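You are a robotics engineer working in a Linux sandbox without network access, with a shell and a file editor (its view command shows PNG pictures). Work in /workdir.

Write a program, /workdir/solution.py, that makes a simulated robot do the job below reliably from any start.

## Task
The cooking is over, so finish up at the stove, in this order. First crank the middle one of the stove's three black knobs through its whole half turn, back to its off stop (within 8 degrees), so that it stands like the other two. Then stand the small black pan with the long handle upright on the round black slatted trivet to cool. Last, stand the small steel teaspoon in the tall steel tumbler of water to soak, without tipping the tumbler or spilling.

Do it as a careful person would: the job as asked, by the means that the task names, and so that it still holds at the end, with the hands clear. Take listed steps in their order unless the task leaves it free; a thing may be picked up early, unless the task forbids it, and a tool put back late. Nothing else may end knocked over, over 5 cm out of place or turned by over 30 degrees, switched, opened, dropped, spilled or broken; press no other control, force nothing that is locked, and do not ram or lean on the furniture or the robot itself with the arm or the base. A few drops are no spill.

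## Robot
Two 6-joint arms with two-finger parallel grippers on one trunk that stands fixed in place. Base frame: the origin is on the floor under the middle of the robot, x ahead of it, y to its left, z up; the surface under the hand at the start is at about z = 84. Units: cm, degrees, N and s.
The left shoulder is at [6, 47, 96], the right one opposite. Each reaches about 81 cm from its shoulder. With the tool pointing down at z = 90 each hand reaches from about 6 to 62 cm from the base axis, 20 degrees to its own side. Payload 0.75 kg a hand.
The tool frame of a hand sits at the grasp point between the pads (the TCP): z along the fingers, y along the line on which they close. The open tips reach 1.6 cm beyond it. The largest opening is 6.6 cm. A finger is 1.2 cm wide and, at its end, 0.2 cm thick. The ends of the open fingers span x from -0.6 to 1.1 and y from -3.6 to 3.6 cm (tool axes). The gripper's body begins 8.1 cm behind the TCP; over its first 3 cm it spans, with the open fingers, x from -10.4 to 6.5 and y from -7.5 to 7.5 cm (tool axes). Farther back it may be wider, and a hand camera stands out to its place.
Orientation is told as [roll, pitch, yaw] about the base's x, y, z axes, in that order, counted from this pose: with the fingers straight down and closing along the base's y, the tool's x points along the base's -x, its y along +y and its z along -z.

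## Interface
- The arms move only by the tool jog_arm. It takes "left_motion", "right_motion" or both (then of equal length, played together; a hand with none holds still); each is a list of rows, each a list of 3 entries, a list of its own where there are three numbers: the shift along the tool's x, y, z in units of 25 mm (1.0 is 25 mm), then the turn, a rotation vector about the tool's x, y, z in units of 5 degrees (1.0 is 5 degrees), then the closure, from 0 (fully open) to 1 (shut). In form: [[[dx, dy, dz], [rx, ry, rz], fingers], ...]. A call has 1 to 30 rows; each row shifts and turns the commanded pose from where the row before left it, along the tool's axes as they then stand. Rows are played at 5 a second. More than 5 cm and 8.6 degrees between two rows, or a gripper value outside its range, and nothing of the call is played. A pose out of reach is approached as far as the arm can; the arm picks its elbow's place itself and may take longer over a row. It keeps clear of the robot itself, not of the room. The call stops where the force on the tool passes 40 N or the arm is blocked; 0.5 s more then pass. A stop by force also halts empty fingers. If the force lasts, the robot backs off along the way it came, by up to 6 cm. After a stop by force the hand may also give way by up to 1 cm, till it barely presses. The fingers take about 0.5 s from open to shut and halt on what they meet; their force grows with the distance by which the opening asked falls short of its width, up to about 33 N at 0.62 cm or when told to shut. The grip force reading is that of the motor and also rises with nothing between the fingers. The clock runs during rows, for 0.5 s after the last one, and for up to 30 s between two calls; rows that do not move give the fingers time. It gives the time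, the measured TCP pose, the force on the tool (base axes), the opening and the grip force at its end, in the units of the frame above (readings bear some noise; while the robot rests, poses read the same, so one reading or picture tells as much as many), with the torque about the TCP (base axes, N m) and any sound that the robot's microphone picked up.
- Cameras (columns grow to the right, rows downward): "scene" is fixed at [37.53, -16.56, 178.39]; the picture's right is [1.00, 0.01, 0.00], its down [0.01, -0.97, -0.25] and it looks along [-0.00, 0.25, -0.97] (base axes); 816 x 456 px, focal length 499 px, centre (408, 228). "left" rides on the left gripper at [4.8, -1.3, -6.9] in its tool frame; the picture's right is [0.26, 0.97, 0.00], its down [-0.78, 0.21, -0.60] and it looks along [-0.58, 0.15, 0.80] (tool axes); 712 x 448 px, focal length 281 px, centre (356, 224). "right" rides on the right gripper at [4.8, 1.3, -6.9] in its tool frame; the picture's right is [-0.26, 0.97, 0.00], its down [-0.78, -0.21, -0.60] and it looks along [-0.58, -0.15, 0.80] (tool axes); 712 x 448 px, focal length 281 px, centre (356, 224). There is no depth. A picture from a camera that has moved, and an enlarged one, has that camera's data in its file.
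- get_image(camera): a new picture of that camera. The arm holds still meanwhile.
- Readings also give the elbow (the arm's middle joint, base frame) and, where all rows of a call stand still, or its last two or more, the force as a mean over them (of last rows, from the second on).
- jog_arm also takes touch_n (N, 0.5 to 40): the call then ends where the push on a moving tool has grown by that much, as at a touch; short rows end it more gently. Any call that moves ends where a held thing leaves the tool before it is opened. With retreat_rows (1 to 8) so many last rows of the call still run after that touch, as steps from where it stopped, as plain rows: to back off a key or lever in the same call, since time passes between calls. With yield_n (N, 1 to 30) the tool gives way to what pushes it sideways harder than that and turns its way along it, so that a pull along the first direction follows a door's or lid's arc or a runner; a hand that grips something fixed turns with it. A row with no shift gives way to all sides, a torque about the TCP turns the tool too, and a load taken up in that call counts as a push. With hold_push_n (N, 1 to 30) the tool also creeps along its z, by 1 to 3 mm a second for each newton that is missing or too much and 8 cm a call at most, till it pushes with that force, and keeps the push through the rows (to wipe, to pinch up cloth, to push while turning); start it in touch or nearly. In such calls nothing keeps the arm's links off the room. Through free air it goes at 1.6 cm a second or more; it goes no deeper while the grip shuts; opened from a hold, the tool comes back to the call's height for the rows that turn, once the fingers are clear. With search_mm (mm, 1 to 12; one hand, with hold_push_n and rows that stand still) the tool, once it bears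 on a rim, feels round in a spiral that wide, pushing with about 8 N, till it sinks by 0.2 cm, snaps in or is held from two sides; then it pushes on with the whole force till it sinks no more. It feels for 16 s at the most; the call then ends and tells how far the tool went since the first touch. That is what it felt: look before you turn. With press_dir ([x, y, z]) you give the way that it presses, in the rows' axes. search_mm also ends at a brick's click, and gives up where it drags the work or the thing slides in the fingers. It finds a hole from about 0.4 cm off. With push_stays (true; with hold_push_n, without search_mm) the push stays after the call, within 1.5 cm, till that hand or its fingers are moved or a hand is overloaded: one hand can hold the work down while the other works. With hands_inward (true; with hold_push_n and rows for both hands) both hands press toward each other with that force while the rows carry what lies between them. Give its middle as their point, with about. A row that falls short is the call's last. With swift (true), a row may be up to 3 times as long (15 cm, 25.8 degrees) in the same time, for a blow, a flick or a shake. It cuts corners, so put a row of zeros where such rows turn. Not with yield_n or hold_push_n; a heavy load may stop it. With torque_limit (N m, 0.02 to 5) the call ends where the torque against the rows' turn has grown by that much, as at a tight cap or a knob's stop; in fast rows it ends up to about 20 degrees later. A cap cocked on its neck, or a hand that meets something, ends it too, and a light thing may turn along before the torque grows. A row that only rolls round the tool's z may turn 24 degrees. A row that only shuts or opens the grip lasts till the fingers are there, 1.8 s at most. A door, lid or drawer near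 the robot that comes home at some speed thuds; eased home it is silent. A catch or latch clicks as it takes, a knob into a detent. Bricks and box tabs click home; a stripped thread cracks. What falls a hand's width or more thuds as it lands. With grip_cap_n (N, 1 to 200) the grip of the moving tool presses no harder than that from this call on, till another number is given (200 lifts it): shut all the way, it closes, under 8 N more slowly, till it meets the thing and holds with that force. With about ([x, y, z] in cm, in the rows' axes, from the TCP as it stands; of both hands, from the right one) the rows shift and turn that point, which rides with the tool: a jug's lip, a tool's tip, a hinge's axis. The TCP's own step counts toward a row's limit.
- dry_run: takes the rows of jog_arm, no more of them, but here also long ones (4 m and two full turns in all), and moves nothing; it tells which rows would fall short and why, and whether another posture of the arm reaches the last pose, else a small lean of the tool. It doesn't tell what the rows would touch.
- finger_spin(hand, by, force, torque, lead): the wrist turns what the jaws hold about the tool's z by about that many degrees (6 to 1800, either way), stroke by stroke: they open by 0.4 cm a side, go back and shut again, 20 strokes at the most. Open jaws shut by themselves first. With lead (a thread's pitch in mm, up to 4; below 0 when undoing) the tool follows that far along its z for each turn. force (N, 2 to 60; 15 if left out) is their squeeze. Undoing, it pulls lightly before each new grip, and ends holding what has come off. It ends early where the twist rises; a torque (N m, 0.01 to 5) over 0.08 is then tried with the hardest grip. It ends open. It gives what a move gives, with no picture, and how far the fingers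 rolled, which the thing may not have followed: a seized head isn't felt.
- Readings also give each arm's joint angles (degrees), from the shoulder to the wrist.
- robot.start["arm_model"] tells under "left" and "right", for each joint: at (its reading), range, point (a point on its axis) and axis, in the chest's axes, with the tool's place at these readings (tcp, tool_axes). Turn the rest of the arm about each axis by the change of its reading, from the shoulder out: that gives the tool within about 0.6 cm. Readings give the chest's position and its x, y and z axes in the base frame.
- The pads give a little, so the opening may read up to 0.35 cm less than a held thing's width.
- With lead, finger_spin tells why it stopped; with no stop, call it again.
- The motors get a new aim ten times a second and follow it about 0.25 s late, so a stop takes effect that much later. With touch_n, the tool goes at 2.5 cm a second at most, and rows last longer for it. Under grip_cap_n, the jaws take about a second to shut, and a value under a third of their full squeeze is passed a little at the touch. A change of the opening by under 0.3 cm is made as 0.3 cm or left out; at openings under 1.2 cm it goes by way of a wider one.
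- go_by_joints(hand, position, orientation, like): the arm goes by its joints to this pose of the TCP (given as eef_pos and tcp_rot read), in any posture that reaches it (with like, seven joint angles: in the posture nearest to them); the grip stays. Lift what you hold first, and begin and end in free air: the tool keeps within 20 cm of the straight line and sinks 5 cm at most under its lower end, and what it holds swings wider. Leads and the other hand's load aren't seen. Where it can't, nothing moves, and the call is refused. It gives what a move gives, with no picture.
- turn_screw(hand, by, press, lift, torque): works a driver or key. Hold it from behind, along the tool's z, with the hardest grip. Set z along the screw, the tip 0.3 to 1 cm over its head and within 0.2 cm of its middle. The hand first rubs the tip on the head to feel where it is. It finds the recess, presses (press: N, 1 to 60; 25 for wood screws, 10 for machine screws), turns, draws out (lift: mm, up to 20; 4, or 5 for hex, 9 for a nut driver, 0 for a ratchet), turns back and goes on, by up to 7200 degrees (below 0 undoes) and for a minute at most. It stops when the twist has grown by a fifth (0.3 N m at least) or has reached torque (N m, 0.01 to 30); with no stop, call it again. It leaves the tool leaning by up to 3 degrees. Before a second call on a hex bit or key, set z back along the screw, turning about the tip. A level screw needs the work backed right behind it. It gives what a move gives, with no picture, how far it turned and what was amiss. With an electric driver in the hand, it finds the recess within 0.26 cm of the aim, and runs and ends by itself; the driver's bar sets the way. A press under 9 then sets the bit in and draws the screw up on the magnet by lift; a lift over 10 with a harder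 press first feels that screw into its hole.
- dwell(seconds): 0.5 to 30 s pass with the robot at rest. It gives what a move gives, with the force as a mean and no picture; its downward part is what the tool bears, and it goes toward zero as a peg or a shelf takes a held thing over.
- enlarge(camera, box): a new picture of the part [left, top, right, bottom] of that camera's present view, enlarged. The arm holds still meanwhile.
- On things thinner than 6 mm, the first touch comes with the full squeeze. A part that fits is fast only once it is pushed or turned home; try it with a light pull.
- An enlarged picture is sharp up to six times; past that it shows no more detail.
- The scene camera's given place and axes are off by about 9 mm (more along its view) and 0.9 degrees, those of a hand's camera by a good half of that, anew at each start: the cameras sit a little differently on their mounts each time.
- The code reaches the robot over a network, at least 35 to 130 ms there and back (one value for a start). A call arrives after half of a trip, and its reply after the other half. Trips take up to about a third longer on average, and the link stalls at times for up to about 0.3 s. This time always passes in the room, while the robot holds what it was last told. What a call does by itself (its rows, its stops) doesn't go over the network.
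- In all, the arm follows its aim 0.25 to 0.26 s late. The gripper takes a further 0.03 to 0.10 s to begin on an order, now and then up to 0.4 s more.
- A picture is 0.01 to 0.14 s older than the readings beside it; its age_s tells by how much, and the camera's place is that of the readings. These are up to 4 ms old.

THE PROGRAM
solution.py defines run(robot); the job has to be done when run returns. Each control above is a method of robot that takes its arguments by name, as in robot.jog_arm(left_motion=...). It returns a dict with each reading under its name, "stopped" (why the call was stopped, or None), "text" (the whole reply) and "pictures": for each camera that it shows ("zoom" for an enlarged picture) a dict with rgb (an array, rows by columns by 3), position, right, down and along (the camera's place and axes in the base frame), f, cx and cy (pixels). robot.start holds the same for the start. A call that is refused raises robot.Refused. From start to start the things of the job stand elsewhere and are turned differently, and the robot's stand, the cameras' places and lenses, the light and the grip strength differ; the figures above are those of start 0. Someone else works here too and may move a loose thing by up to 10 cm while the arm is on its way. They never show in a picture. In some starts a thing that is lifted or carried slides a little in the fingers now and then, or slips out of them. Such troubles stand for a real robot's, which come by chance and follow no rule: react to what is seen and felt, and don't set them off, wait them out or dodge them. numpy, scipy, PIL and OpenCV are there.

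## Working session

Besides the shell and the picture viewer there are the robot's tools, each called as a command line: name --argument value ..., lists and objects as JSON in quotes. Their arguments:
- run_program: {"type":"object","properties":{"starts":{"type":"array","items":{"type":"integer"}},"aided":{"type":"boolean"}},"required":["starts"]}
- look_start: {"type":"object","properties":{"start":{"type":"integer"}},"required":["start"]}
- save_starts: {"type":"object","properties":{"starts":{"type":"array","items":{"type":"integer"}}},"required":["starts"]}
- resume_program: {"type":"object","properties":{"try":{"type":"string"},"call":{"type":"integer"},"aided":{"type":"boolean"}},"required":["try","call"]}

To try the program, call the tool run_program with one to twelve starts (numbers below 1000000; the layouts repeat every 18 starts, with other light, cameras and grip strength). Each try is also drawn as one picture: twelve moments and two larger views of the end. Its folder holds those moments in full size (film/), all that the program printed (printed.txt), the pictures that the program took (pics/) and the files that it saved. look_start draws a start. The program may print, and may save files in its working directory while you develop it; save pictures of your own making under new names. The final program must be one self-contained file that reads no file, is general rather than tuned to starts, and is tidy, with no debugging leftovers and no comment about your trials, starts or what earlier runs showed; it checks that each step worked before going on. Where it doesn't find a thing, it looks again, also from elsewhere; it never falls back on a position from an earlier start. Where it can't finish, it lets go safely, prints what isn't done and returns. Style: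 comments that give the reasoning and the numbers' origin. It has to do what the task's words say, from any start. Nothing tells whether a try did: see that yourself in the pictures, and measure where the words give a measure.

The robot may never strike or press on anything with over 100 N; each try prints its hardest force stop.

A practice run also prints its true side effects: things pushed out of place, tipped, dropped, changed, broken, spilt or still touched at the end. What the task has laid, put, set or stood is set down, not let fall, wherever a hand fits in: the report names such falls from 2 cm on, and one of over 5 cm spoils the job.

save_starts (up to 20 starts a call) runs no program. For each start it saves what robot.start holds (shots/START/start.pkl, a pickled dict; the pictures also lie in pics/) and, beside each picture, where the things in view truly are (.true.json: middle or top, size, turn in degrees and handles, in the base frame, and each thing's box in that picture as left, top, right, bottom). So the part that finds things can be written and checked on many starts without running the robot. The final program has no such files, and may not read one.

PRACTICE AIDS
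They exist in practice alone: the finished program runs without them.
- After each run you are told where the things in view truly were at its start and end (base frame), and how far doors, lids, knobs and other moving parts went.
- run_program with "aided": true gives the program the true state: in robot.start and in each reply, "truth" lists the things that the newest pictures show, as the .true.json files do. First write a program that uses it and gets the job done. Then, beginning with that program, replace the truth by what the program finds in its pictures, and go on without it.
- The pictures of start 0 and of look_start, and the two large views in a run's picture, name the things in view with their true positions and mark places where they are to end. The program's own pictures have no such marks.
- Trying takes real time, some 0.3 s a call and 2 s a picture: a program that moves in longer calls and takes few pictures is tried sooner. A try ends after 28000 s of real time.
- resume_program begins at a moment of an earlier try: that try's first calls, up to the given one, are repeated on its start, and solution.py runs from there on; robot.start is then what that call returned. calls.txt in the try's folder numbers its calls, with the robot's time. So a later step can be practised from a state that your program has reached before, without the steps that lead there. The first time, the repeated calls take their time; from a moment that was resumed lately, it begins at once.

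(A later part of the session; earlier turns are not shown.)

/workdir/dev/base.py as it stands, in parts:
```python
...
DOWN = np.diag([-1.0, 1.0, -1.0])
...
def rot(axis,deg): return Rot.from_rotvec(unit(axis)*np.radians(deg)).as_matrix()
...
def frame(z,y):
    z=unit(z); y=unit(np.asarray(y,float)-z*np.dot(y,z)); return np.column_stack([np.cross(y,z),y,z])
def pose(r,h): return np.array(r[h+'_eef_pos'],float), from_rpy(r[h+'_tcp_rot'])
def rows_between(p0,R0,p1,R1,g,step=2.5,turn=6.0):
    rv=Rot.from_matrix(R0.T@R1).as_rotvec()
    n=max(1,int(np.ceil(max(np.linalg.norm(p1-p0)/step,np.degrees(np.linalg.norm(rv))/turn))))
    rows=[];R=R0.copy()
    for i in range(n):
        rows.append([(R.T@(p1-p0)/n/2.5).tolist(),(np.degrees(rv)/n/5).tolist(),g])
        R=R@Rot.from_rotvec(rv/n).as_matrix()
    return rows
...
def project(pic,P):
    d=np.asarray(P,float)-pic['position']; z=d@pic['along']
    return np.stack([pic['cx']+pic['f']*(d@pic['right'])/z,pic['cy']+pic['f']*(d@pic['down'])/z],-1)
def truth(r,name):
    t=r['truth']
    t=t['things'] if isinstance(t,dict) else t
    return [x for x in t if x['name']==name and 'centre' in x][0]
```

View /workdir/runs/003_start17/pics/001_zoom.png

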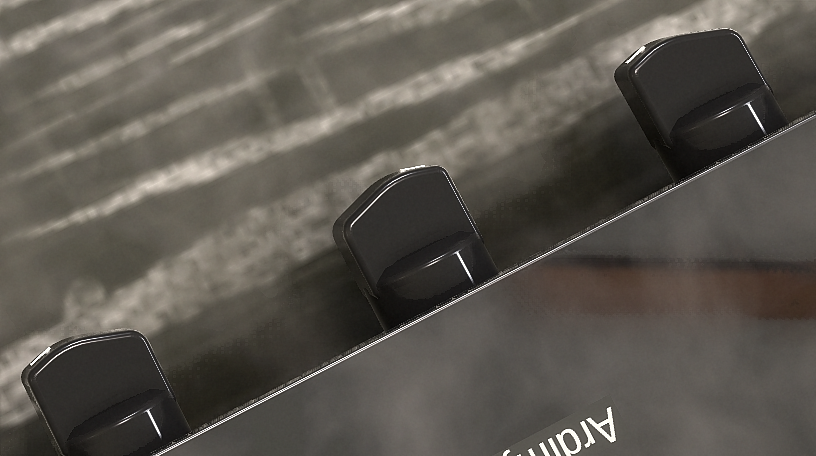

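View /workdir/runs/003_start17/pics/003_zoom.png

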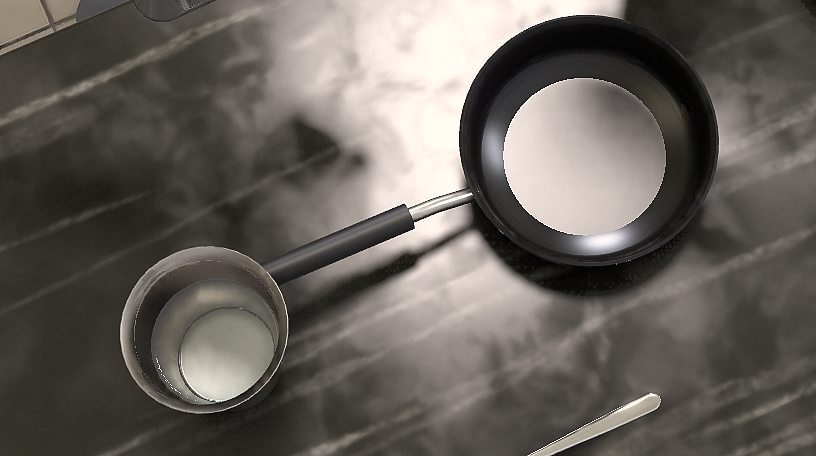

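View /workdir/runs/003_start17/pics/011_left.png

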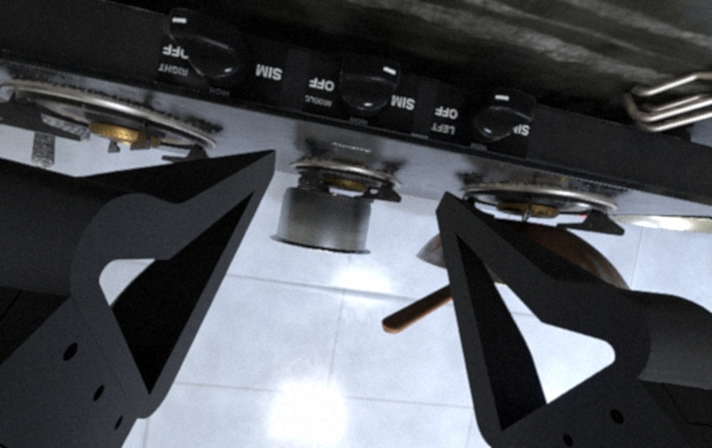

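View /workdir/runs/003_start17/pics/014_zoom.png

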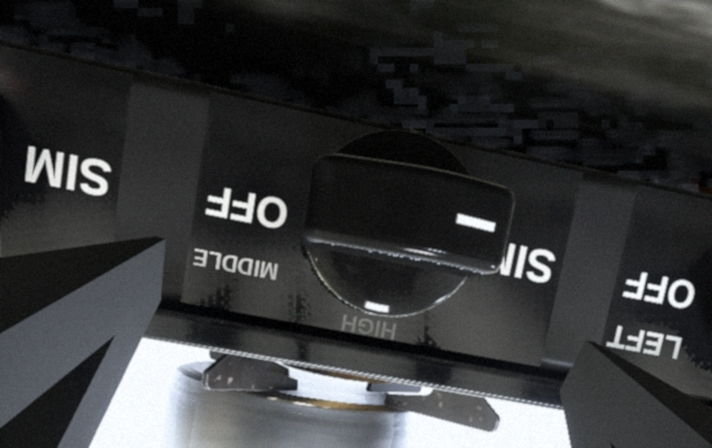

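View /workdir/runs/003_start17/film.png

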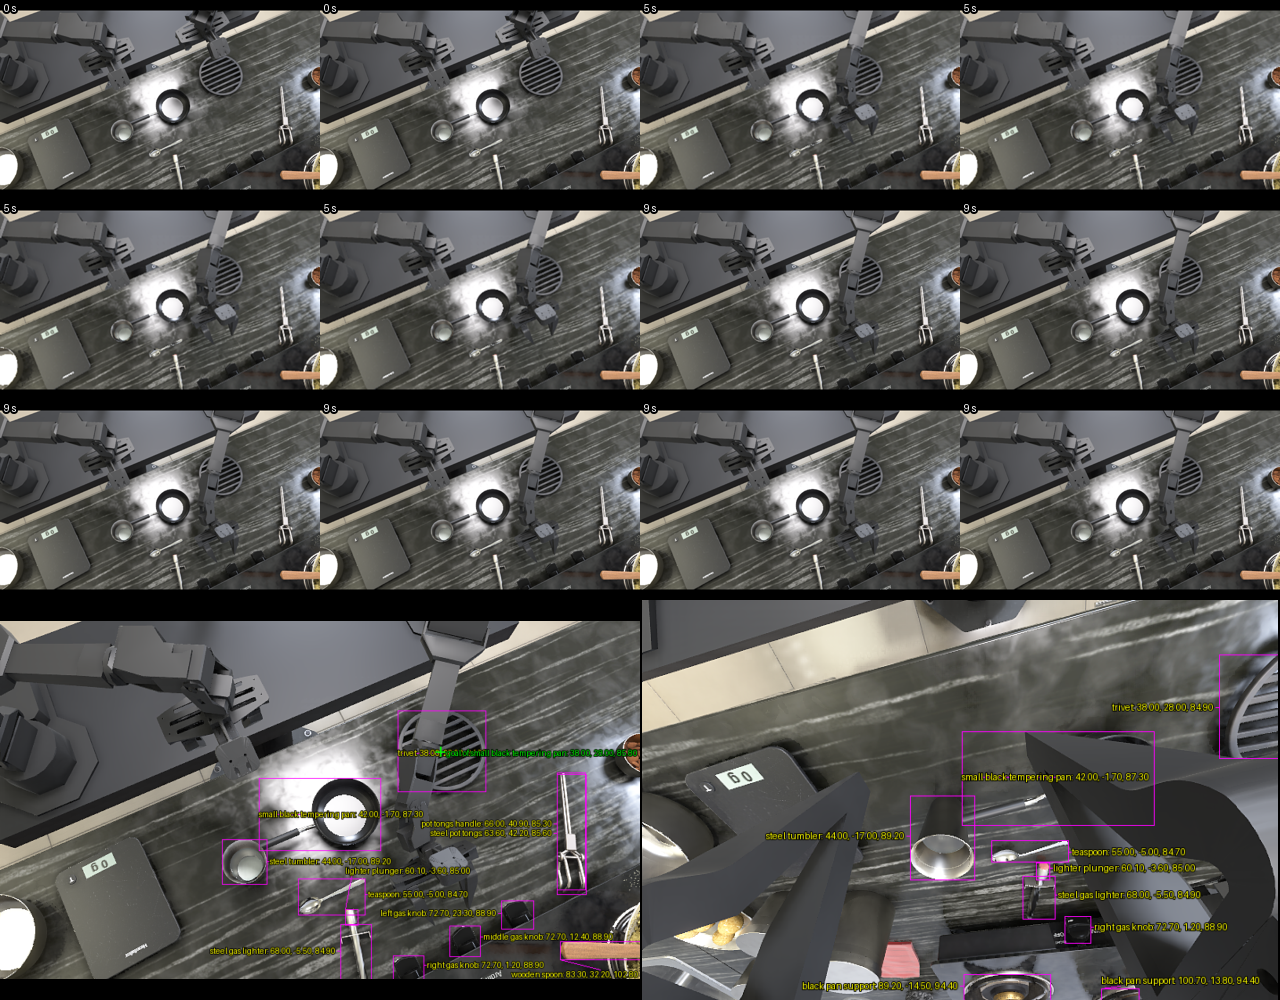

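```bash
cd /workdir
cat > dev/io.py <<'E'
import json,pickle,glob,os,numpy as np,cv2
def loadpic(png):
    d=json.load(open(png[:-4]+'.json'))
    for k in ('position','right','down','along'): d[k]=np.array(d[k],float)
    d['rgb']=cv2.imread(png)[:,:,::-1].copy(); return d
def start(s): return pickle.load(open(f'/workdir/shots/{s}/start.pkl','rb'))
def things(s):
    T={}
    for c in ('left','right','scene'):
        for t in json.load(open(f'/workdir/shots/{s}/pics/000_{c}.true.json'))['things']:
            if 'centre' in t: T[t['name']]=t
    return T
def save(n,im): cv2.imwrite(n,im[:,:,::-1] if im.ndim==3 else im)
E
mv dev/io.py dev/dio.py
cat > tmp/o.py <<'E'
import sys; sys.path.insert(0,'dev')
from base import *; from dio import *
def ortho(pic,z=84,res=0.15,x0=22,x1=80,y0=-35,y1=50):
    X,Y=np.meshgrid(np.arange(x1,x0,-res),np.arange(y1,y0,-res),indexing='ij')
    P=np.stack([X,Y,X*0+z],-1); uv=project(pic,P).astype(np.float32)
    uv[(P-pic['position'])@pic['along']<1]=-10
    return cv2.remap(pic['rgb'],uv[...,0]-.5,uv[...,1]-.5,cv2.INTER_LINEAR)
rows=[]
for s in (4,14,15):
    d=start(s); rows.append(np.hstack([ortho(d['pictures'][c]) for c in ('scene','left','right')]))
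save('tmp/o.png',np.vstack(rows))
E
python3 tmp/o.py
```

```text
(no output)
```

View /workdir/tmp/o.png

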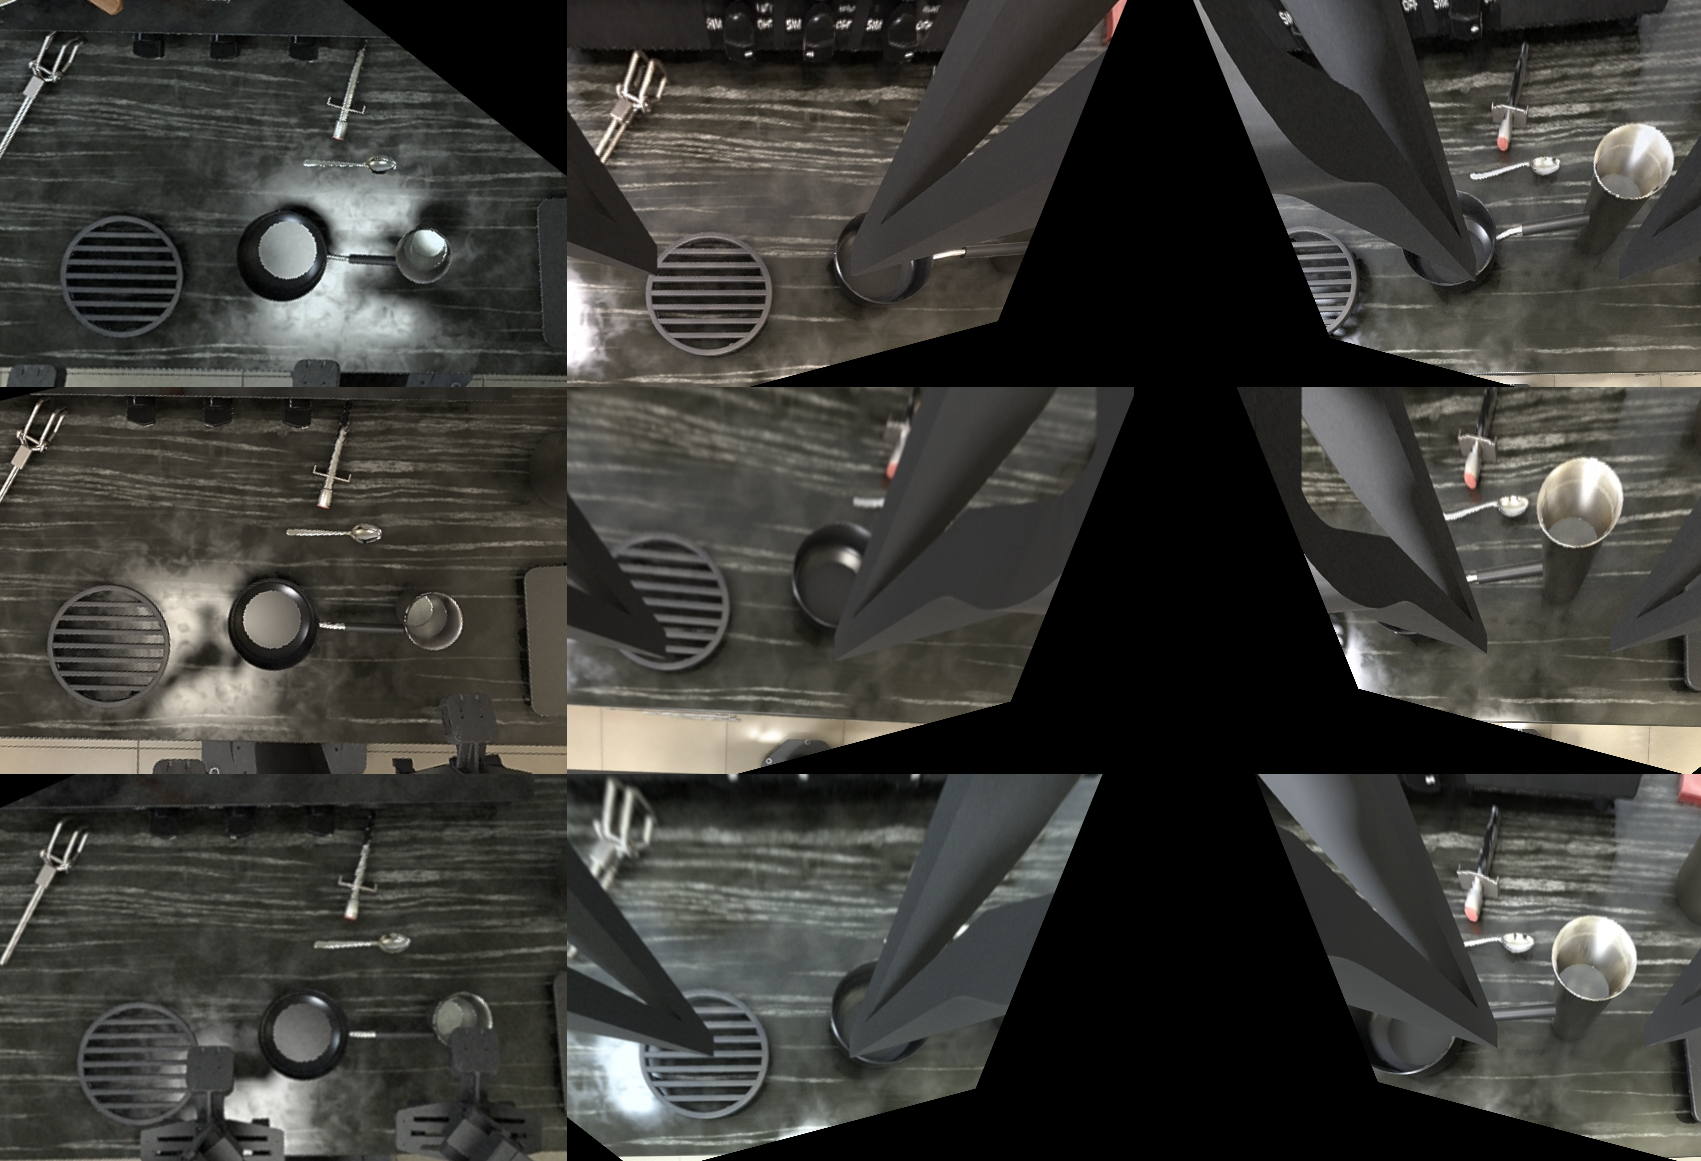

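```bash
cd /workdir; cat >> dev/base.py <<'E'
class Arm:
    def __init__(s,robot,h):
        s.robot=robot; s.h=h; s.r=robot.start; s.p,s.R=pose(s.r,h); s.g=min(1,max(0,1-s.r[h+'_finger_gap']/6.6))
    def play(s,rows,**kw):
        for i in range(0,len(rows),30):
            s.r=s.robot.jog_arm(**{s.h+'_motion':rows[i:i+30]},**kw)
            if s.r['stopped']:
                s.p,s.R=pose(s.r,s.h); print('STOP',s.r['stopped']); return False
        return True
    def go(s,p,R=None,g=None,step=2.5,turn=6.0,**kw):
        R=s.R if R is None else R
        if g is not None: s.g=g
        p=np.asarray(p,float); rows=rows_between(s.p,s.R,p,R,s.g,step,turn); s.p,s.R=p,R
        return s.play(rows,**kw)
    def fine(s,p,R=None):
        s.go(p,R); m,_=pose(s.r,s.h)
        if np.linalg.norm(m-p)>0.2: s.go(s.p+p-m)
    def grip(s,g,**kw):
        s.g=g; return s.play([[[0,0,0],[0,0,0],g]]*2,**kw)
    def show(s,tag):
        r=s.r;h=s.h
        print(tag,r['t'],r[h+'_eef_pos'],'F',r[h+'_ft_force'],'T',r[h+'_torque'],'gap',r[h+'_finger_gap'],r[h+'_gripper_force'],'q',[round(x) for x in r[h+'_joint angles']],r['stopped'] or '',r.get('sound',''))
def direction(az,dip):
    a,d=np.radians([az,dip]); return np.array([np.cos(a)*np.cos(d),np.sin(a)*np.cos(d),-np.sin(d)])
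E
cat > dev/e2.py <<'E'
def run(robot):
    r=robot.start
    k=np.array(truth(r,'middle gas knob')['centre'])
    A=Arm(robot,'left')
    z=direction(-15,25); R0=frame(z,[0,1,0]); Rs=rot(z,-90)@R0
    tcp=k+[-1.7,0,0]
    A.go(tcp+[-10,0,10],R0); A.go(tcp+[-6,0,3]); A.show('look'); robot.get_image(camera='left')
    A.go(tcp+[-5,0,2],Rs,g=0.35); A.show('rolled'); robot.get_image(camera='left')
    A.fine(tcp+[-4,0,0]); A.show('pre'); robot.get_image(camera='left')
    A.fine(tcp); A.show('in'); robot.get_image(camera='left')
    A.grip(1,grip_cap_n=20); A.show('grip'); robot.get_image(camera='left')
    print(truth(A.r,'middle gas knob')['now'])
    for i in range(13):
        ok=A.go(A.p,rot(z,15)@A.R); A.show(f"{15*i+15} knob {truth(A.r,'middle gas knob')['now']}")
        if i%4==3: robot.get_image(camera='left')
        if not ok: break
    A.grip(0.35); A.show('open'); A.go(A.p+[-4,0,0.5]); A.go(tcp+[-6,0,3],R0,g=0); robot.get_image(camera='left'); print(truth(A.r,'middle gas knob')['now'])
E
cat dev/base.py dev/e2.py > solution.py
```

```text
(no output)
```

run_program --starts '[14]' --aided true

```text
start 14: the program ran to its end; ended at 23 s after 19 calls; force stops 0; side effects: none; picture: runs/004_start14/film.png
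truly, at the start (base frame, cm): middle gas knob middle [77.7, 17.4, 88.9], turned to 180.0 degrees (shut 0.0, open 180.0); small black tempering pan middle [47.0, 3.3, 87.3], turned -90.0 degrees; trivet top [43.0, 33.0, 85.8], turned -90.0 degrees; teaspoon middle [60.0, 0.0, 84.7], turned -90.0 degrees; tumbler top [49.0, -12.0, 84.4], turned -90.0 degrees; steel tumbler middle [49.0, -12.0, 89.2], turned -90.0 degrees; trivet middle [43.0, 33.0, 84.9], turned -90.0 degrees; kitchen scale middle [45.0, -37.0, 84.9], turned -86.0 degrees; lighter plunger middle [65.1, 1.4, 85.0], slid to -0.0 (shut 0.0, open 1.4); kitchen scale tare button middle [36.8, -43.1, 85.9], slid to -0.0 (shut 0.0, open 0.2); steel gas lighter middle [73.0, -0.5, 84.9], turned 166.0 degrees; tall steel besan tin lid middle [70.0, -35.0, 96.5], turned -90.0 degrees
truly, at the end (base frame, cm): middle gas knob middle [77.7, 17.4, 88.9], turned to 178.7 degrees (shut 0.0, open 180.0); small black tempering pan middle [47.0, 3.3, 87.3], turned -90.0 degrees; trivet top [43.0, 33.0, 85.8], turned -90.0 degrees; teaspoon middle [60.0, 0.0, 84.7], turned -90.0 degrees; tumbler top [49.0, -12.0, 84.4], turned -90.0 degrees; left gas knob middle [77.7, 28.3, 88.9], turned to -0.0 degrees (shut 0.0, open 180.0); right gas knob middle [77.7, 6.2, 88.9], turned to -0.0 degrees (shut 0.0, open 180.0); lighter plunger middle [65.1, 1.4, 85.0], slid to -0.0 (shut 0.0, open 1.4); steel tumbler middle [49.0, -12.0, 89.2], turned -90.0 degrees; steel gas lighter middle [73.0, -0.5, 84.9], turned 166.0 degrees; steel pot tongs middle [68.6, 47.2, 85.6], turned 151.0 degrees; pot tongs handle middle [71.0, 45.9, 85.3], turned to -6.0 degrees (shut -6.0, open 35.0); wooden spoon middle [88.3, 37.2, 102.8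], turned -116.0 degrees; trivet middle [43.0, 33.0, 84.9], turned -90.0 degrees; black pan support middle [94.2, 45.3, 94.3], turned -54.0 degrees; left brass burner middle [94.2, 45.3, 94.3], turned -90.0 degrees
truly, parts that move: middle gas knob turns from 0 (shut) to 180 (open) degrees: 180 at the start, 174.8 to 180 on the way, 178.7 at the end; lighter plunger slides from 0 (shut) to 14 (open) mm: -0 at the start, -0 to -0 on the way, -0 at the end; kitchen scale tare button slides from 0 (shut) to 2 (open) mm: -0 at the start, -0 to -0 on the way, -0 at the end; left gas knob turns from 0 (shut) to 180 (open) degrees: -0 at the start, -0 to -0 on the way, -0 at the end; right gas knob turns from 0 (shut) to 180 (open) degrees: -0 at the start, -0 to -0 on the way, -0 at the end; pot tongs handle turns from -6 (shut) to 35 (open) degrees: -6 at the start, -6 to -6 on the way, -6 at the end; top drawer slides from 0 (shut) to 475 (open) mm: 0 at the start, 0 to 0 on the way, 0 at the end
look 5.2 [69.81, 17.22, 92.05] F [-11.2, 6.5, 8.0] T [0.08, 0.02, 0.35] gap 6.6 0.1 q [28, 45, 0, 69, -82, 12, 95]  
rolled 9.0 [71.08, 17.0, 90.87] F [-11.9, 5.6, 9.0] T [-0.12, 0.04, -0.08] gap 4.29 0.0 q [28, 48, 0, 65, -74, 12, 176]  
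pre 10.6 [71.88, 17.6, 88.87] F [-10.4, 5.8, 10.2] T [0.2, 0.03, 0.31] gap 4.29 0.1 q [27, 51, 0, 63, -74, 11, 176]  
in 12.4 [76.15, 17.35, 89.33] F [-18.9, 12.3, 6.1] T [-0.13, -0.25, -0.18] gap 4.29 0.1 q [25, 62, 0, 42, -35, 16, 135]  
grip 13.6 [76.31, 17.44, 89.41] F [-13.8, 9.1, 6.1] T [-0.27, -0.51, -0.03] gap 3.8 19.1 q [25, 62, 0, 41, -35, 16, 135]  
179.9
15 knob 174.8 15.6 [76.52, 17.77, 89.73] F [3.9, -1.2, 3.4] T [-0.21, -0.45, 0.31] gap 3.46 19.1 q [25, 62, 0, 41, -34, 15, 121]  
STOP stopped in row 3 (left hand): the held thing left the tool; the commanded pose is now the measured one
30 knob 180.0 18.0 [76.7, 18.4, 89.86] F [-10.0, 6.1, 1.3] T [-0.09, -0.2, -0.18] gap 0.0 25.7 q [24, 61, 0, 41, -35, 16, 106] stopped in row 3 (left hand): the held thing left the tool; the commanded pose is now the measured one 
open 19.2 [76.68, 18.7, 89.48] F [-13.4, 5.6, 3.4] T [-0.38, -0.7, -0.18] gap 4.12 0.1 q [24, 61, 0, 42, -35, 16, 106]  
178.7
```

```bash
cd /workdir; d=$(ls -d runs/* | tail -1); cat $d/printed.txt; ls $d/pics | grep png
```

```text
look 5.2 [69.81, 17.22, 92.05] F [-11.2, 6.5, 8.0] T [0.08, 0.02, 0.35] gap 6.6 0.1 q [28, 45, 0, 69, -82, 12, 95]  
rolled 9.0 [71.08, 17.0, 90.87] F [-11.9, 5.6, 9.0] T [-0.12, 0.04, -0.08] gap 4.29 0.0 q [28, 48, 0, 65, -74, 12, 176]  
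pre 10.6 [71.88, 17.6, 88.87] F [-10.4, 5.8, 10.2] T [0.2, 0.03, 0.31] gap 4.29 0.1 q [27, 51, 0, 63, -74, 11, 176]  
in 12.4 [76.15, 17.35, 89.33] F [-18.9, 12.3, 6.1] T [-0.13, -0.25, -0.18] gap 4.29 0.1 q [25, 62, 0, 42, -35, 16, 135]  
grip 13.6 [76.31, 17.44, 89.41] F [-13.8, 9.1, 6.1] T [-0.27, -0.51, -0.03] gap 3.8 19.1 q [25, 62, 0, 41, -35, 16, 135]  
179.9
15 knob 174.8 15.6 [76.52, 17.77, 89.73] F [3.9, -1.2, 3.4] T [-0.21, -0.45, 0.31] gap 3.46 19.1 q [25, 62, 0, 41, -34, 15, 121]  
STOP stopped in row 3 (left hand): the held thing left the tool; the commanded pose is now the measured one
30 knob 180.0 18.0 [76.7, 18.4, 89.86] F [-10.0, 6.1, 1.3] T [-0.09, -0.2, -0.18] gap 0.0 25.7 q [24, 61, 0, 41, -35, 16, 106] stopped in row 3 (left hand): the held thing left the tool; the commanded pose is now the measured one 
open 19.2 [76.68, 18.7, 89.48] F [-13.4, 5.6, 3.4] T [-0.38, -0.7, -0.18] gap 4.12 0.1 q [24, 61, 0, 42, -35, 16, 106]  
178.7
000_left.png
000_right.png
000_scene.png
004_left.png
006_left.png
010_left.png
013_left.png
015_left.png
022_left.png
```

```bash
cd /workdir; cat > dev/mont.py <<'E'
import sys,cv2,numpy as np,glob,os
# mont.py out cols scale files...
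out,cols,sc=sys.argv[1],int(sys.argv[2]),float(sys.argv[3]); ims=[]
for f in sys.argv[4:]:
    im=cv2.imread(f); im=cv2.resize(im,None,fx=sc,fy=sc,interpolation=cv2.INTER_AREA); cv2.putText(im,f.split('/')[1][:12]+' '+os.path.basename(f)[:-4] if '/' in f else f,(3,13),0,0.45,(0,255,255),1); ims.append(im)
H=max(i.shape[0] for i in ims);W=max(i.shape[1] for i in ims); rows=(len(ims)+cols-1)//cols
M=np.zeros((rows*H,cols*W,3),np.uint8)
for k,i in enumerate(ims): M[k//cols*H:k//cols*H+i.shape[0],k%cols*W:k%cols*W+i.shape[1]]=i
cv2.imwrite(out,M)
E
python3 dev/mont.py tmp/m.png 2 0.9 runs/004_start14/pics/0{04,06,10,13,15,22}_left.png
```

```text
(no output)
```

View /workdir/tmp/m.png

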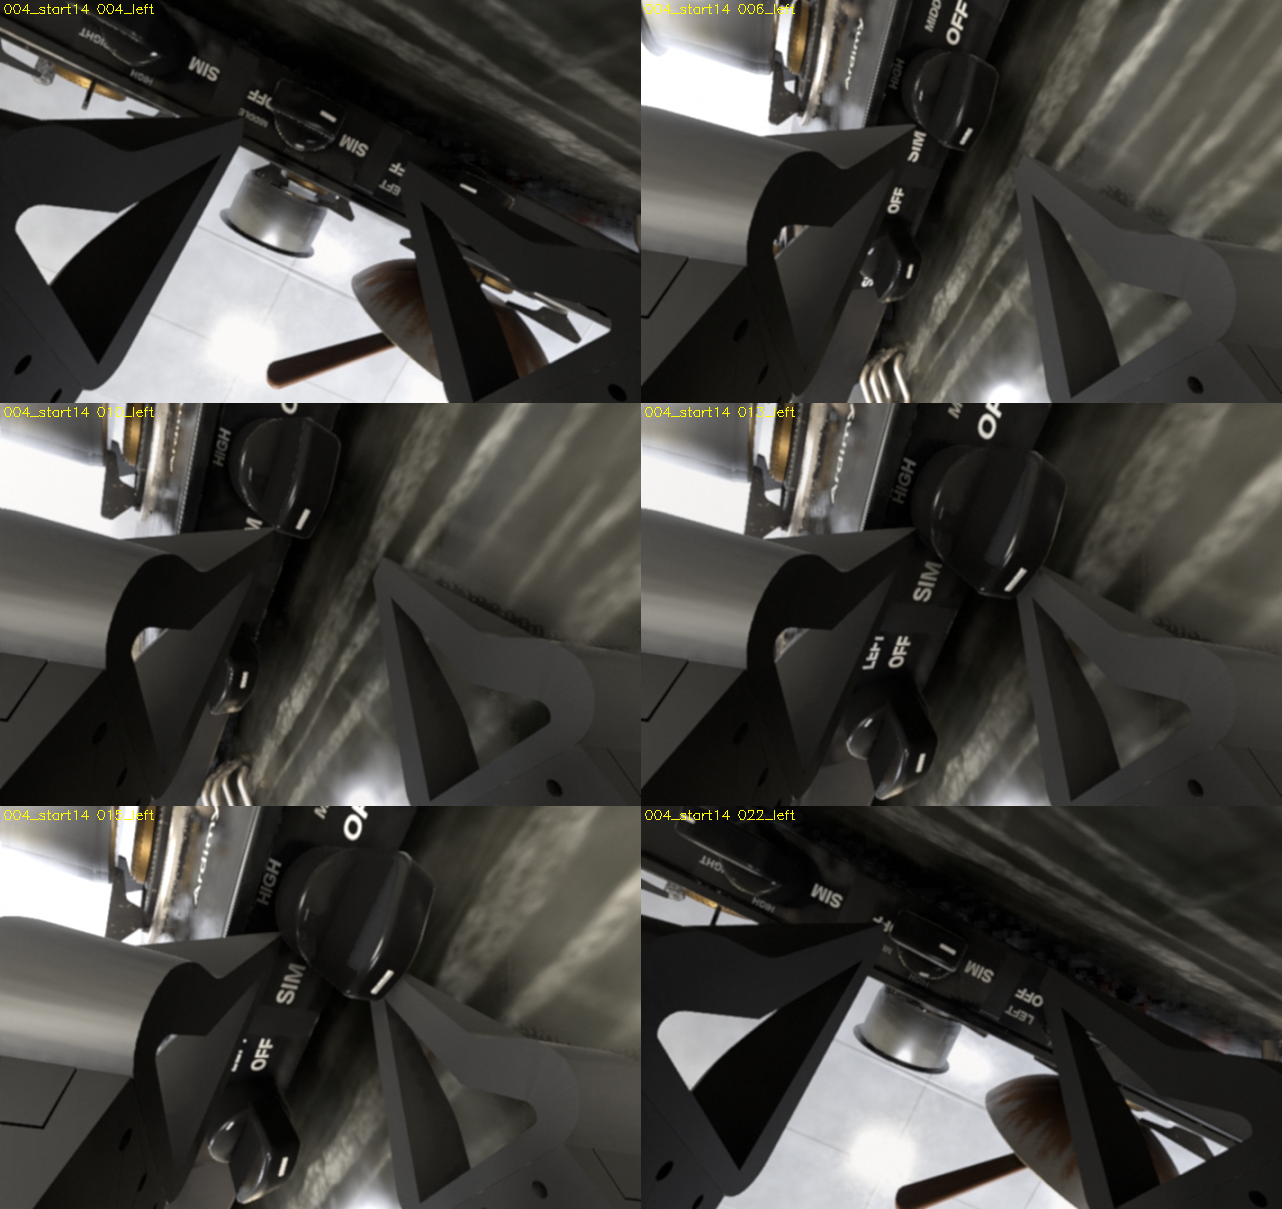

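```bash
cd /workdir; cat >> dev/dio.py <<'E'
def project(pic,P):
    d=np.asarray(P,float)-pic['position']; z=d@pic['along']
    return np.stack([pic['cx']+pic['f']*(d@pic['right'])/z,pic['cy']+pic['f']*(d@pic['down'])/z],-1)
def ortho(pic,z,res,x0,x1,y0,y1,grid=0,gamma=1):
    X,Y=np.meshgrid(np.arange(x1,x0,-res),np.arange(y1,y0,-res),indexing='ij')
    P=np.stack([X,Y,X*0+z],-1); uv=project(pic,P).astype(np.float32)
    uv[(P-pic['position'])@pic['along']<1]=-10
    im=cv2.remap(pic['rgb'],uv[...,0]-.5,uv[...,1]-.5,cv2.INTER_CUBIC)
    im=(255*(im/255.)**gamma).astype(np.uint8)
    if grid:
        for x in np.arange(np.ceil(x0/grid)*grid,x1,grid):
            for y in np.arange(np.ceil(y0/grid)*grid,y1,grid): cv2.circle(im,(int(round((y1-y)/res)),int(round((x1-x)/res))),1,(255,255,0),-1)
            cv2.putText(im,'%g'%x,(0,int((x1-x)/res)),0,0.4,(255,0,0),1)
        for y in np.arange(np.ceil(y0/grid)*grid,y1,grid): cv2.putText(im,'%g'%y,(int((y1-y)/res)-5,10),0,0.35,(255,0,0),1)
    return im
E
cat > tmp/o.py <<'E'
import sys; sys.path.insert(0,'dev')
from dio import *
a=ortho(loadpic('runs/003_start17/pics/001_zoom.png'),89.6,0.02,68,78,-3,27,1,0.6)
b=ortho(loadpic('runs/003_start17/pics/002_zoom.png'),84.6,0.02,51,59,-20,10,1,0.8)
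save('tmp/o.png',np.vstack([a,b]))
E
python3 tmp/o.py
```

```text
(no output)
```

View /workdir/tmp/o.png

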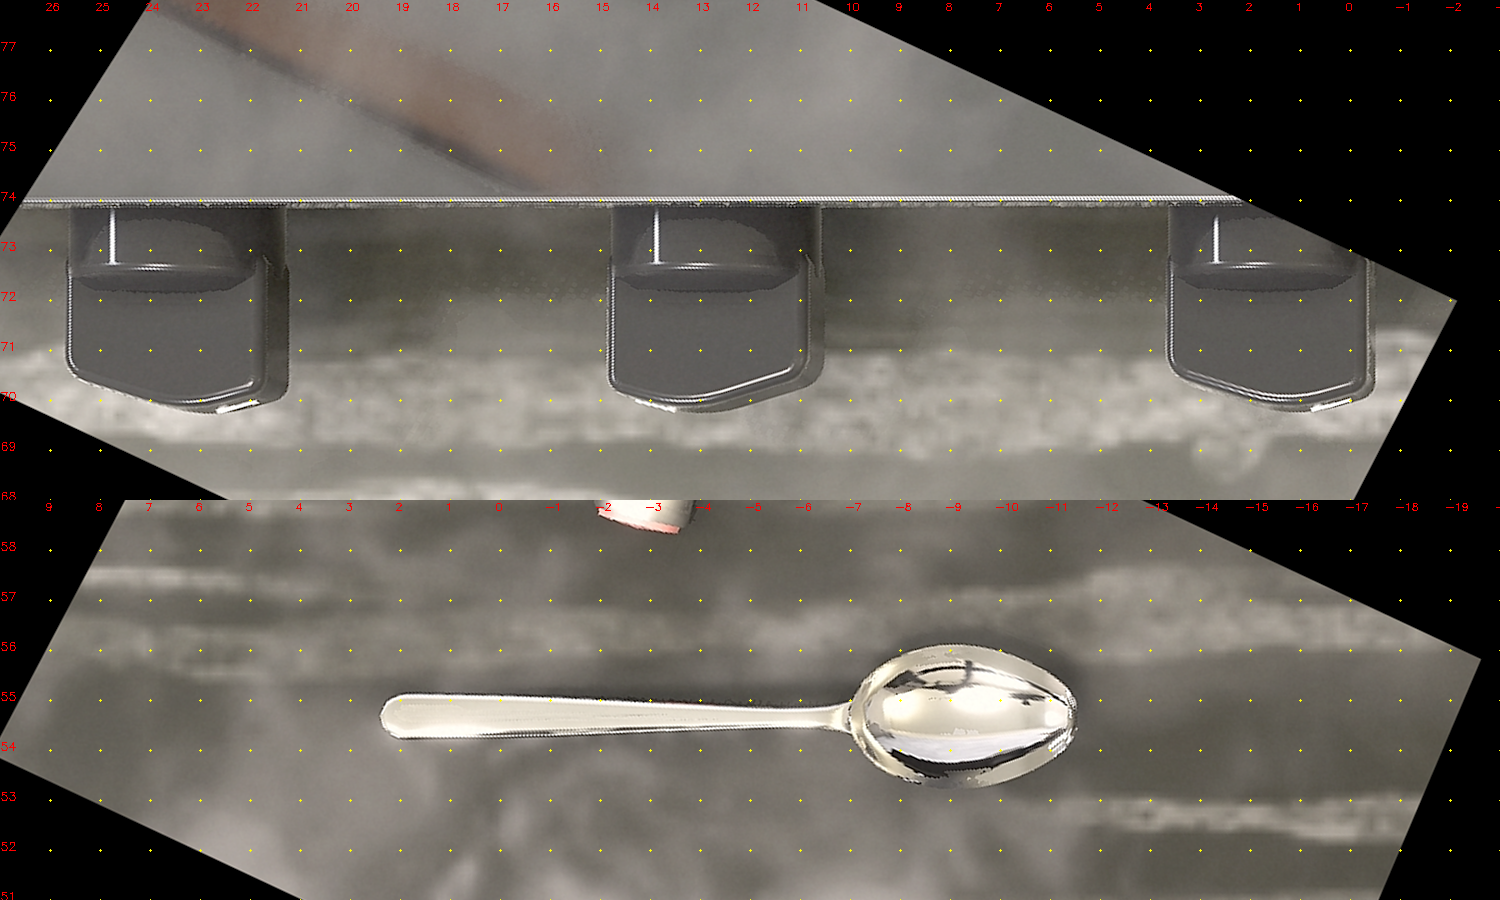

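```bash
cd /workdir
cat > dev/e3.py <<'E'
def run(robot):
    A=Arm(robot,'left'); B=Arm(robot,'right')
    B.go([30,-30,108]); 
    A.go([50,25,104],frame(direction(-10,15),[0,1,0])); 
    for g in (0,0.35,0.7,1):
        A.grip(g); A.show('g'); robot.get_image(camera='left'); robot.enlarge(camera='left',box=[220,100,500,276])
    A.grip(0)
    B.go([50,-25,108],frame(direction(10,15),[0,1,0]))
    for g in (0,0.35,0.7,1):
        B.grip(g); B.show('g'); robot.get_image(camera='right'); robot.enlarge(camera='right',box=[212,100,492,276])
    B.grip(0)
    B.go([45,-5,108],frame(direction(60,10),[-1,0,0])); B.show('side'); robot.get_image(camera='right')
    B.go([30,-30,108],DOWN)
    A.go([45,25,110],frame(direction(0,15),[0,1,0]))
    r=robot.get_image(camera='scene'); sc=r['pictures']['scene']
    u,v=project(sc,[37,25,113]); robot.enlarge(camera='scene',box=[max(0,int(u-130)),max(0,int(v-80)),min(816,int(u+130)),min(456,int(v+80))])
    A.go([52,12,97],frame(direction(-60,45),[1,1,0])); A.go([52,0,91],frame(direction(-20,40),[0,1,0])); A.show('spoon'); robot.get_image(camera='left')
    A.go([52,12,104]); A.go([35,22,104],DOWN)
    B.go([30,-8,100],DOWN); B.go([34,-5,93],frame(direction(20,45),[0,1,0])); B.show('pan'); robot.get_image(camera='right')
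E
cat dev/base.py dev/e3.py > solution.py
```

```text
(no output)
```

run_program --starts '[0]'

```text
start 0: the program ran to its end; ended at 43 s after 43 calls; force stops 0; side effects: none; picture: runs/005_start0/film.png
truly, at the start (base frame, cm): middle gas knob middle [72.7, 12.4, 88.9], turned to 180.0 degrees (shut 0.0, open 180.0); small black tempering pan middle [42.0, -1.7, 87.3], turned -90.0 degrees; trivet top [38.0, 28.0, 85.8], turned -90.0 degrees; teaspoon middle [55.0, -5.0, 84.7], turned -90.0 degrees; steel tumbler middle [44.0, -17.0, 89.2], turned -90.0 degrees; trivet middle [38.0, 28.0, 84.9], turned -90.0 degrees; lighter plunger middle [60.1, -3.6, 85.0], slid to -0.0 (shut 0.0, open 1.4); kitchen scale middle [40.0, -42.0, 84.9], turned -86.0 degrees; steel gas lighter middle [68.0, -5.5, 84.9], turned 166.0 degrees; left gas knob middle [72.7, 23.3, 88.9], turned to -0.0 degrees (shut 0.0, open 180.0); pot tongs handle middle [66.0, 40.9, 85.3], turned to -6.0 degrees (shut -6.0, open 35.0); steel pot tongs middle [63.6, 42.2, 85.6], turned 151.0 degrees; tall steel besan tin lid middle [65.0, -40.0, 96.5], turned -90.0 degrees; tall steel besan tin middle [65.0, -40.0, 90.5], turned -90.0 degrees; right gas knob middle [72.7, 1.2, 88.9], turned to -0.0 degrees (shut 0.0, open 180.0)
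truly, at the end (base frame, cm): middle gas knob middle [72.7, 12.4, 88.9], turned to 180.0 degrees (shut 0.0, open 180.0); small black tempering pan middle [42.0, -1.7, 87.3], turned -90.0 degrees; trivet top [38.0, 28.0, 85.8], turned -90.0 degrees; teaspoon middle [54.1, -13.2, 84.7], turned -90.0 degrees; tumbler top [44.0, -17.0, 84.4], turned -90.0 degrees; steel tumbler middle [44.0, -17.0, 89.2], turned -90.0 degrees; trivet middle [38.0, 28.0, 84.9], turned -90.0 degrees; lighter plunger middle [60.1, -3.6, 85.0], slid to -0.0 (shut 0.0, open 1.4); steel gas lighter middle [68.0, -5.5, 84.9], turned 166.0 degrees; kitchen scale middle [40.0, -42.0, 84.9], turned -86.0 degrees; right gas knob middle [72.7, 1.2, 88.9], turned to -0.0 degrees (shut 0.0, open 180.0); left gas knob middle [72.7, 23.3, 88.9], turned to -0.0 degrees (shut 0.0, open 180.0); pot tongs handle middle [66.0, 40.9, 85.3], turned to -6.0 degrees (shut -6.0, open 35.0); steel pot tongs middle [63.6, 42.2, 85.6], turned 151.0 degrees; tall steel besan tin lid middle [65.0, -40.0, 96.5], turned -90.0 degrees; tall steel besan tin middle [65.0, -40.0, 90.5], turned -90.0 degrees
truly, parts that move: middle gas knob turns from 0 (shut) to 180 (open) degrees: 180 at the start, 180 to 180 on the way, 180 at the end; lighter plunger slides from 0 (shut) to 14 (open) mm: -0 at the start, -0 to -0 on the way, -0 at the end; left gas knob turns from 0 (shut) to 180 (open) degrees: -0 at the start, -0 to -0 on the way, -0 at the end; pot tongs handle turns from -6 (shut) to 35 (open) degrees: -6 at the start, -6 to -6 on the way, -6 at the end; right gas knob turns from 0 (shut) to 180 (open) degrees: -0 at the start, -0 to -0 on the way, -0 at the end
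g 6.3 [49.84, 24.78, 104.73] F [1.4, -0.2, 5.7] T [-0.02, 0.24, -0.23] gap 6.59 0.0 q [37, 0, 0, 123, -121, 30, 135]  
g 7.5 [49.88, 24.89, 104.71] F [1.5, 0.2, 5.4] T [0.06, 0.19, -0.35] gap 4.29 0.0 q [37, 0, 0, 123, -121, 31, 135]  
g 8.8 [49.84, 24.89, 104.54] F [0.3, -1.1, 2.2] T [0.05, -0.26, 0.21] gap 2.0 0.0 q [37, 0, 0, 123, -121, 31, 135]  
g 10.1 [49.87, 24.91, 104.55] F [2.7, -2.0, 6.2] T [-0.08, 0.1, 0.03] gap 0.0 25.7 q [37, 0, 0, 123, -121, 30, 136]  
g 15.7 [49.73, -24.9, 108.66] F [2.3, 0.5, 4.9] T [0.12, 0.3, 0.33] gap 6.59 0.2 q [37, -4, 0, 119, -108, 27, 120]  
g 16.9 [49.74, -24.96, 108.61] F [1.0, -0.8, 4.4] T [0.09, 0.25, 0.41] gap 4.29 0.1 q [37, -4, 0, 119, -108, 27, 120]  
g 18.2 [49.77, -25.05, 108.6] F [-0.9, -2.0, 3.3] T [0.03, 0.17, 0.43] gap 2.0 0.1 q [37, -4, 0, 119, -108, 27, 120]  
g 19.5 [49.77, -25.04, 108.59] F [1.2, 2.4, 3.8] T [0.06, 0.11, -0.05] gap 0.0 25.9 q [37, -4, 0, 119, -108, 27, 121]  
side 22.7 [47.0, -14.42, 108.18] F [-10.7, -7.5, -2.0] T [0.3, -0.28, -0.09] gap 6.59 0.1 q [39, 0, 0, 117, -174, 17, 174]  
spoon 33.4 [51.99, 0.36, 91.11] F [-12.4, 17.9, 2.2] T [-0.21, 0.06, -0.13] gap 6.59 0.1 q [53, 41, 0, 70, -48, 34, 78]  
pan 42.8 [36.33, -9.02, 94.71] F [0.7, 2.4, 5.9] T [-0.27, 0.12, -0.33] gap 6.59 0.0 q [66, 17, 0, 98, -48, 55, 110]
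```

```bash
cd /workdir; d=$(ls -d runs/* | tail -1); ls $d/pics | grep png | tr '\n' ' '; python3 dev/mont.py tmp/m.png 3 0.75 $(ls $d/pics/*.png | tail -n +4 | sed -n '1p;2p;4p;6p;8p;10p;17p;19p;20p;21p')
```

```text
000_left.png 000_right.png 000_scene.png 005_left.png 006_zoom.png 008_left.png 009_zoom.png 011_left.png 012_zoom.png 014_left.png 015_zoom.png 020_right.png 021_zoom.png 024_right.png 025_zoom.png 027_right.png 028_zoom.png 030_right.png 031_zoom.png 035_right.png 039_scene.png 040_zoom.png 043_left.png 050_right.png 
```

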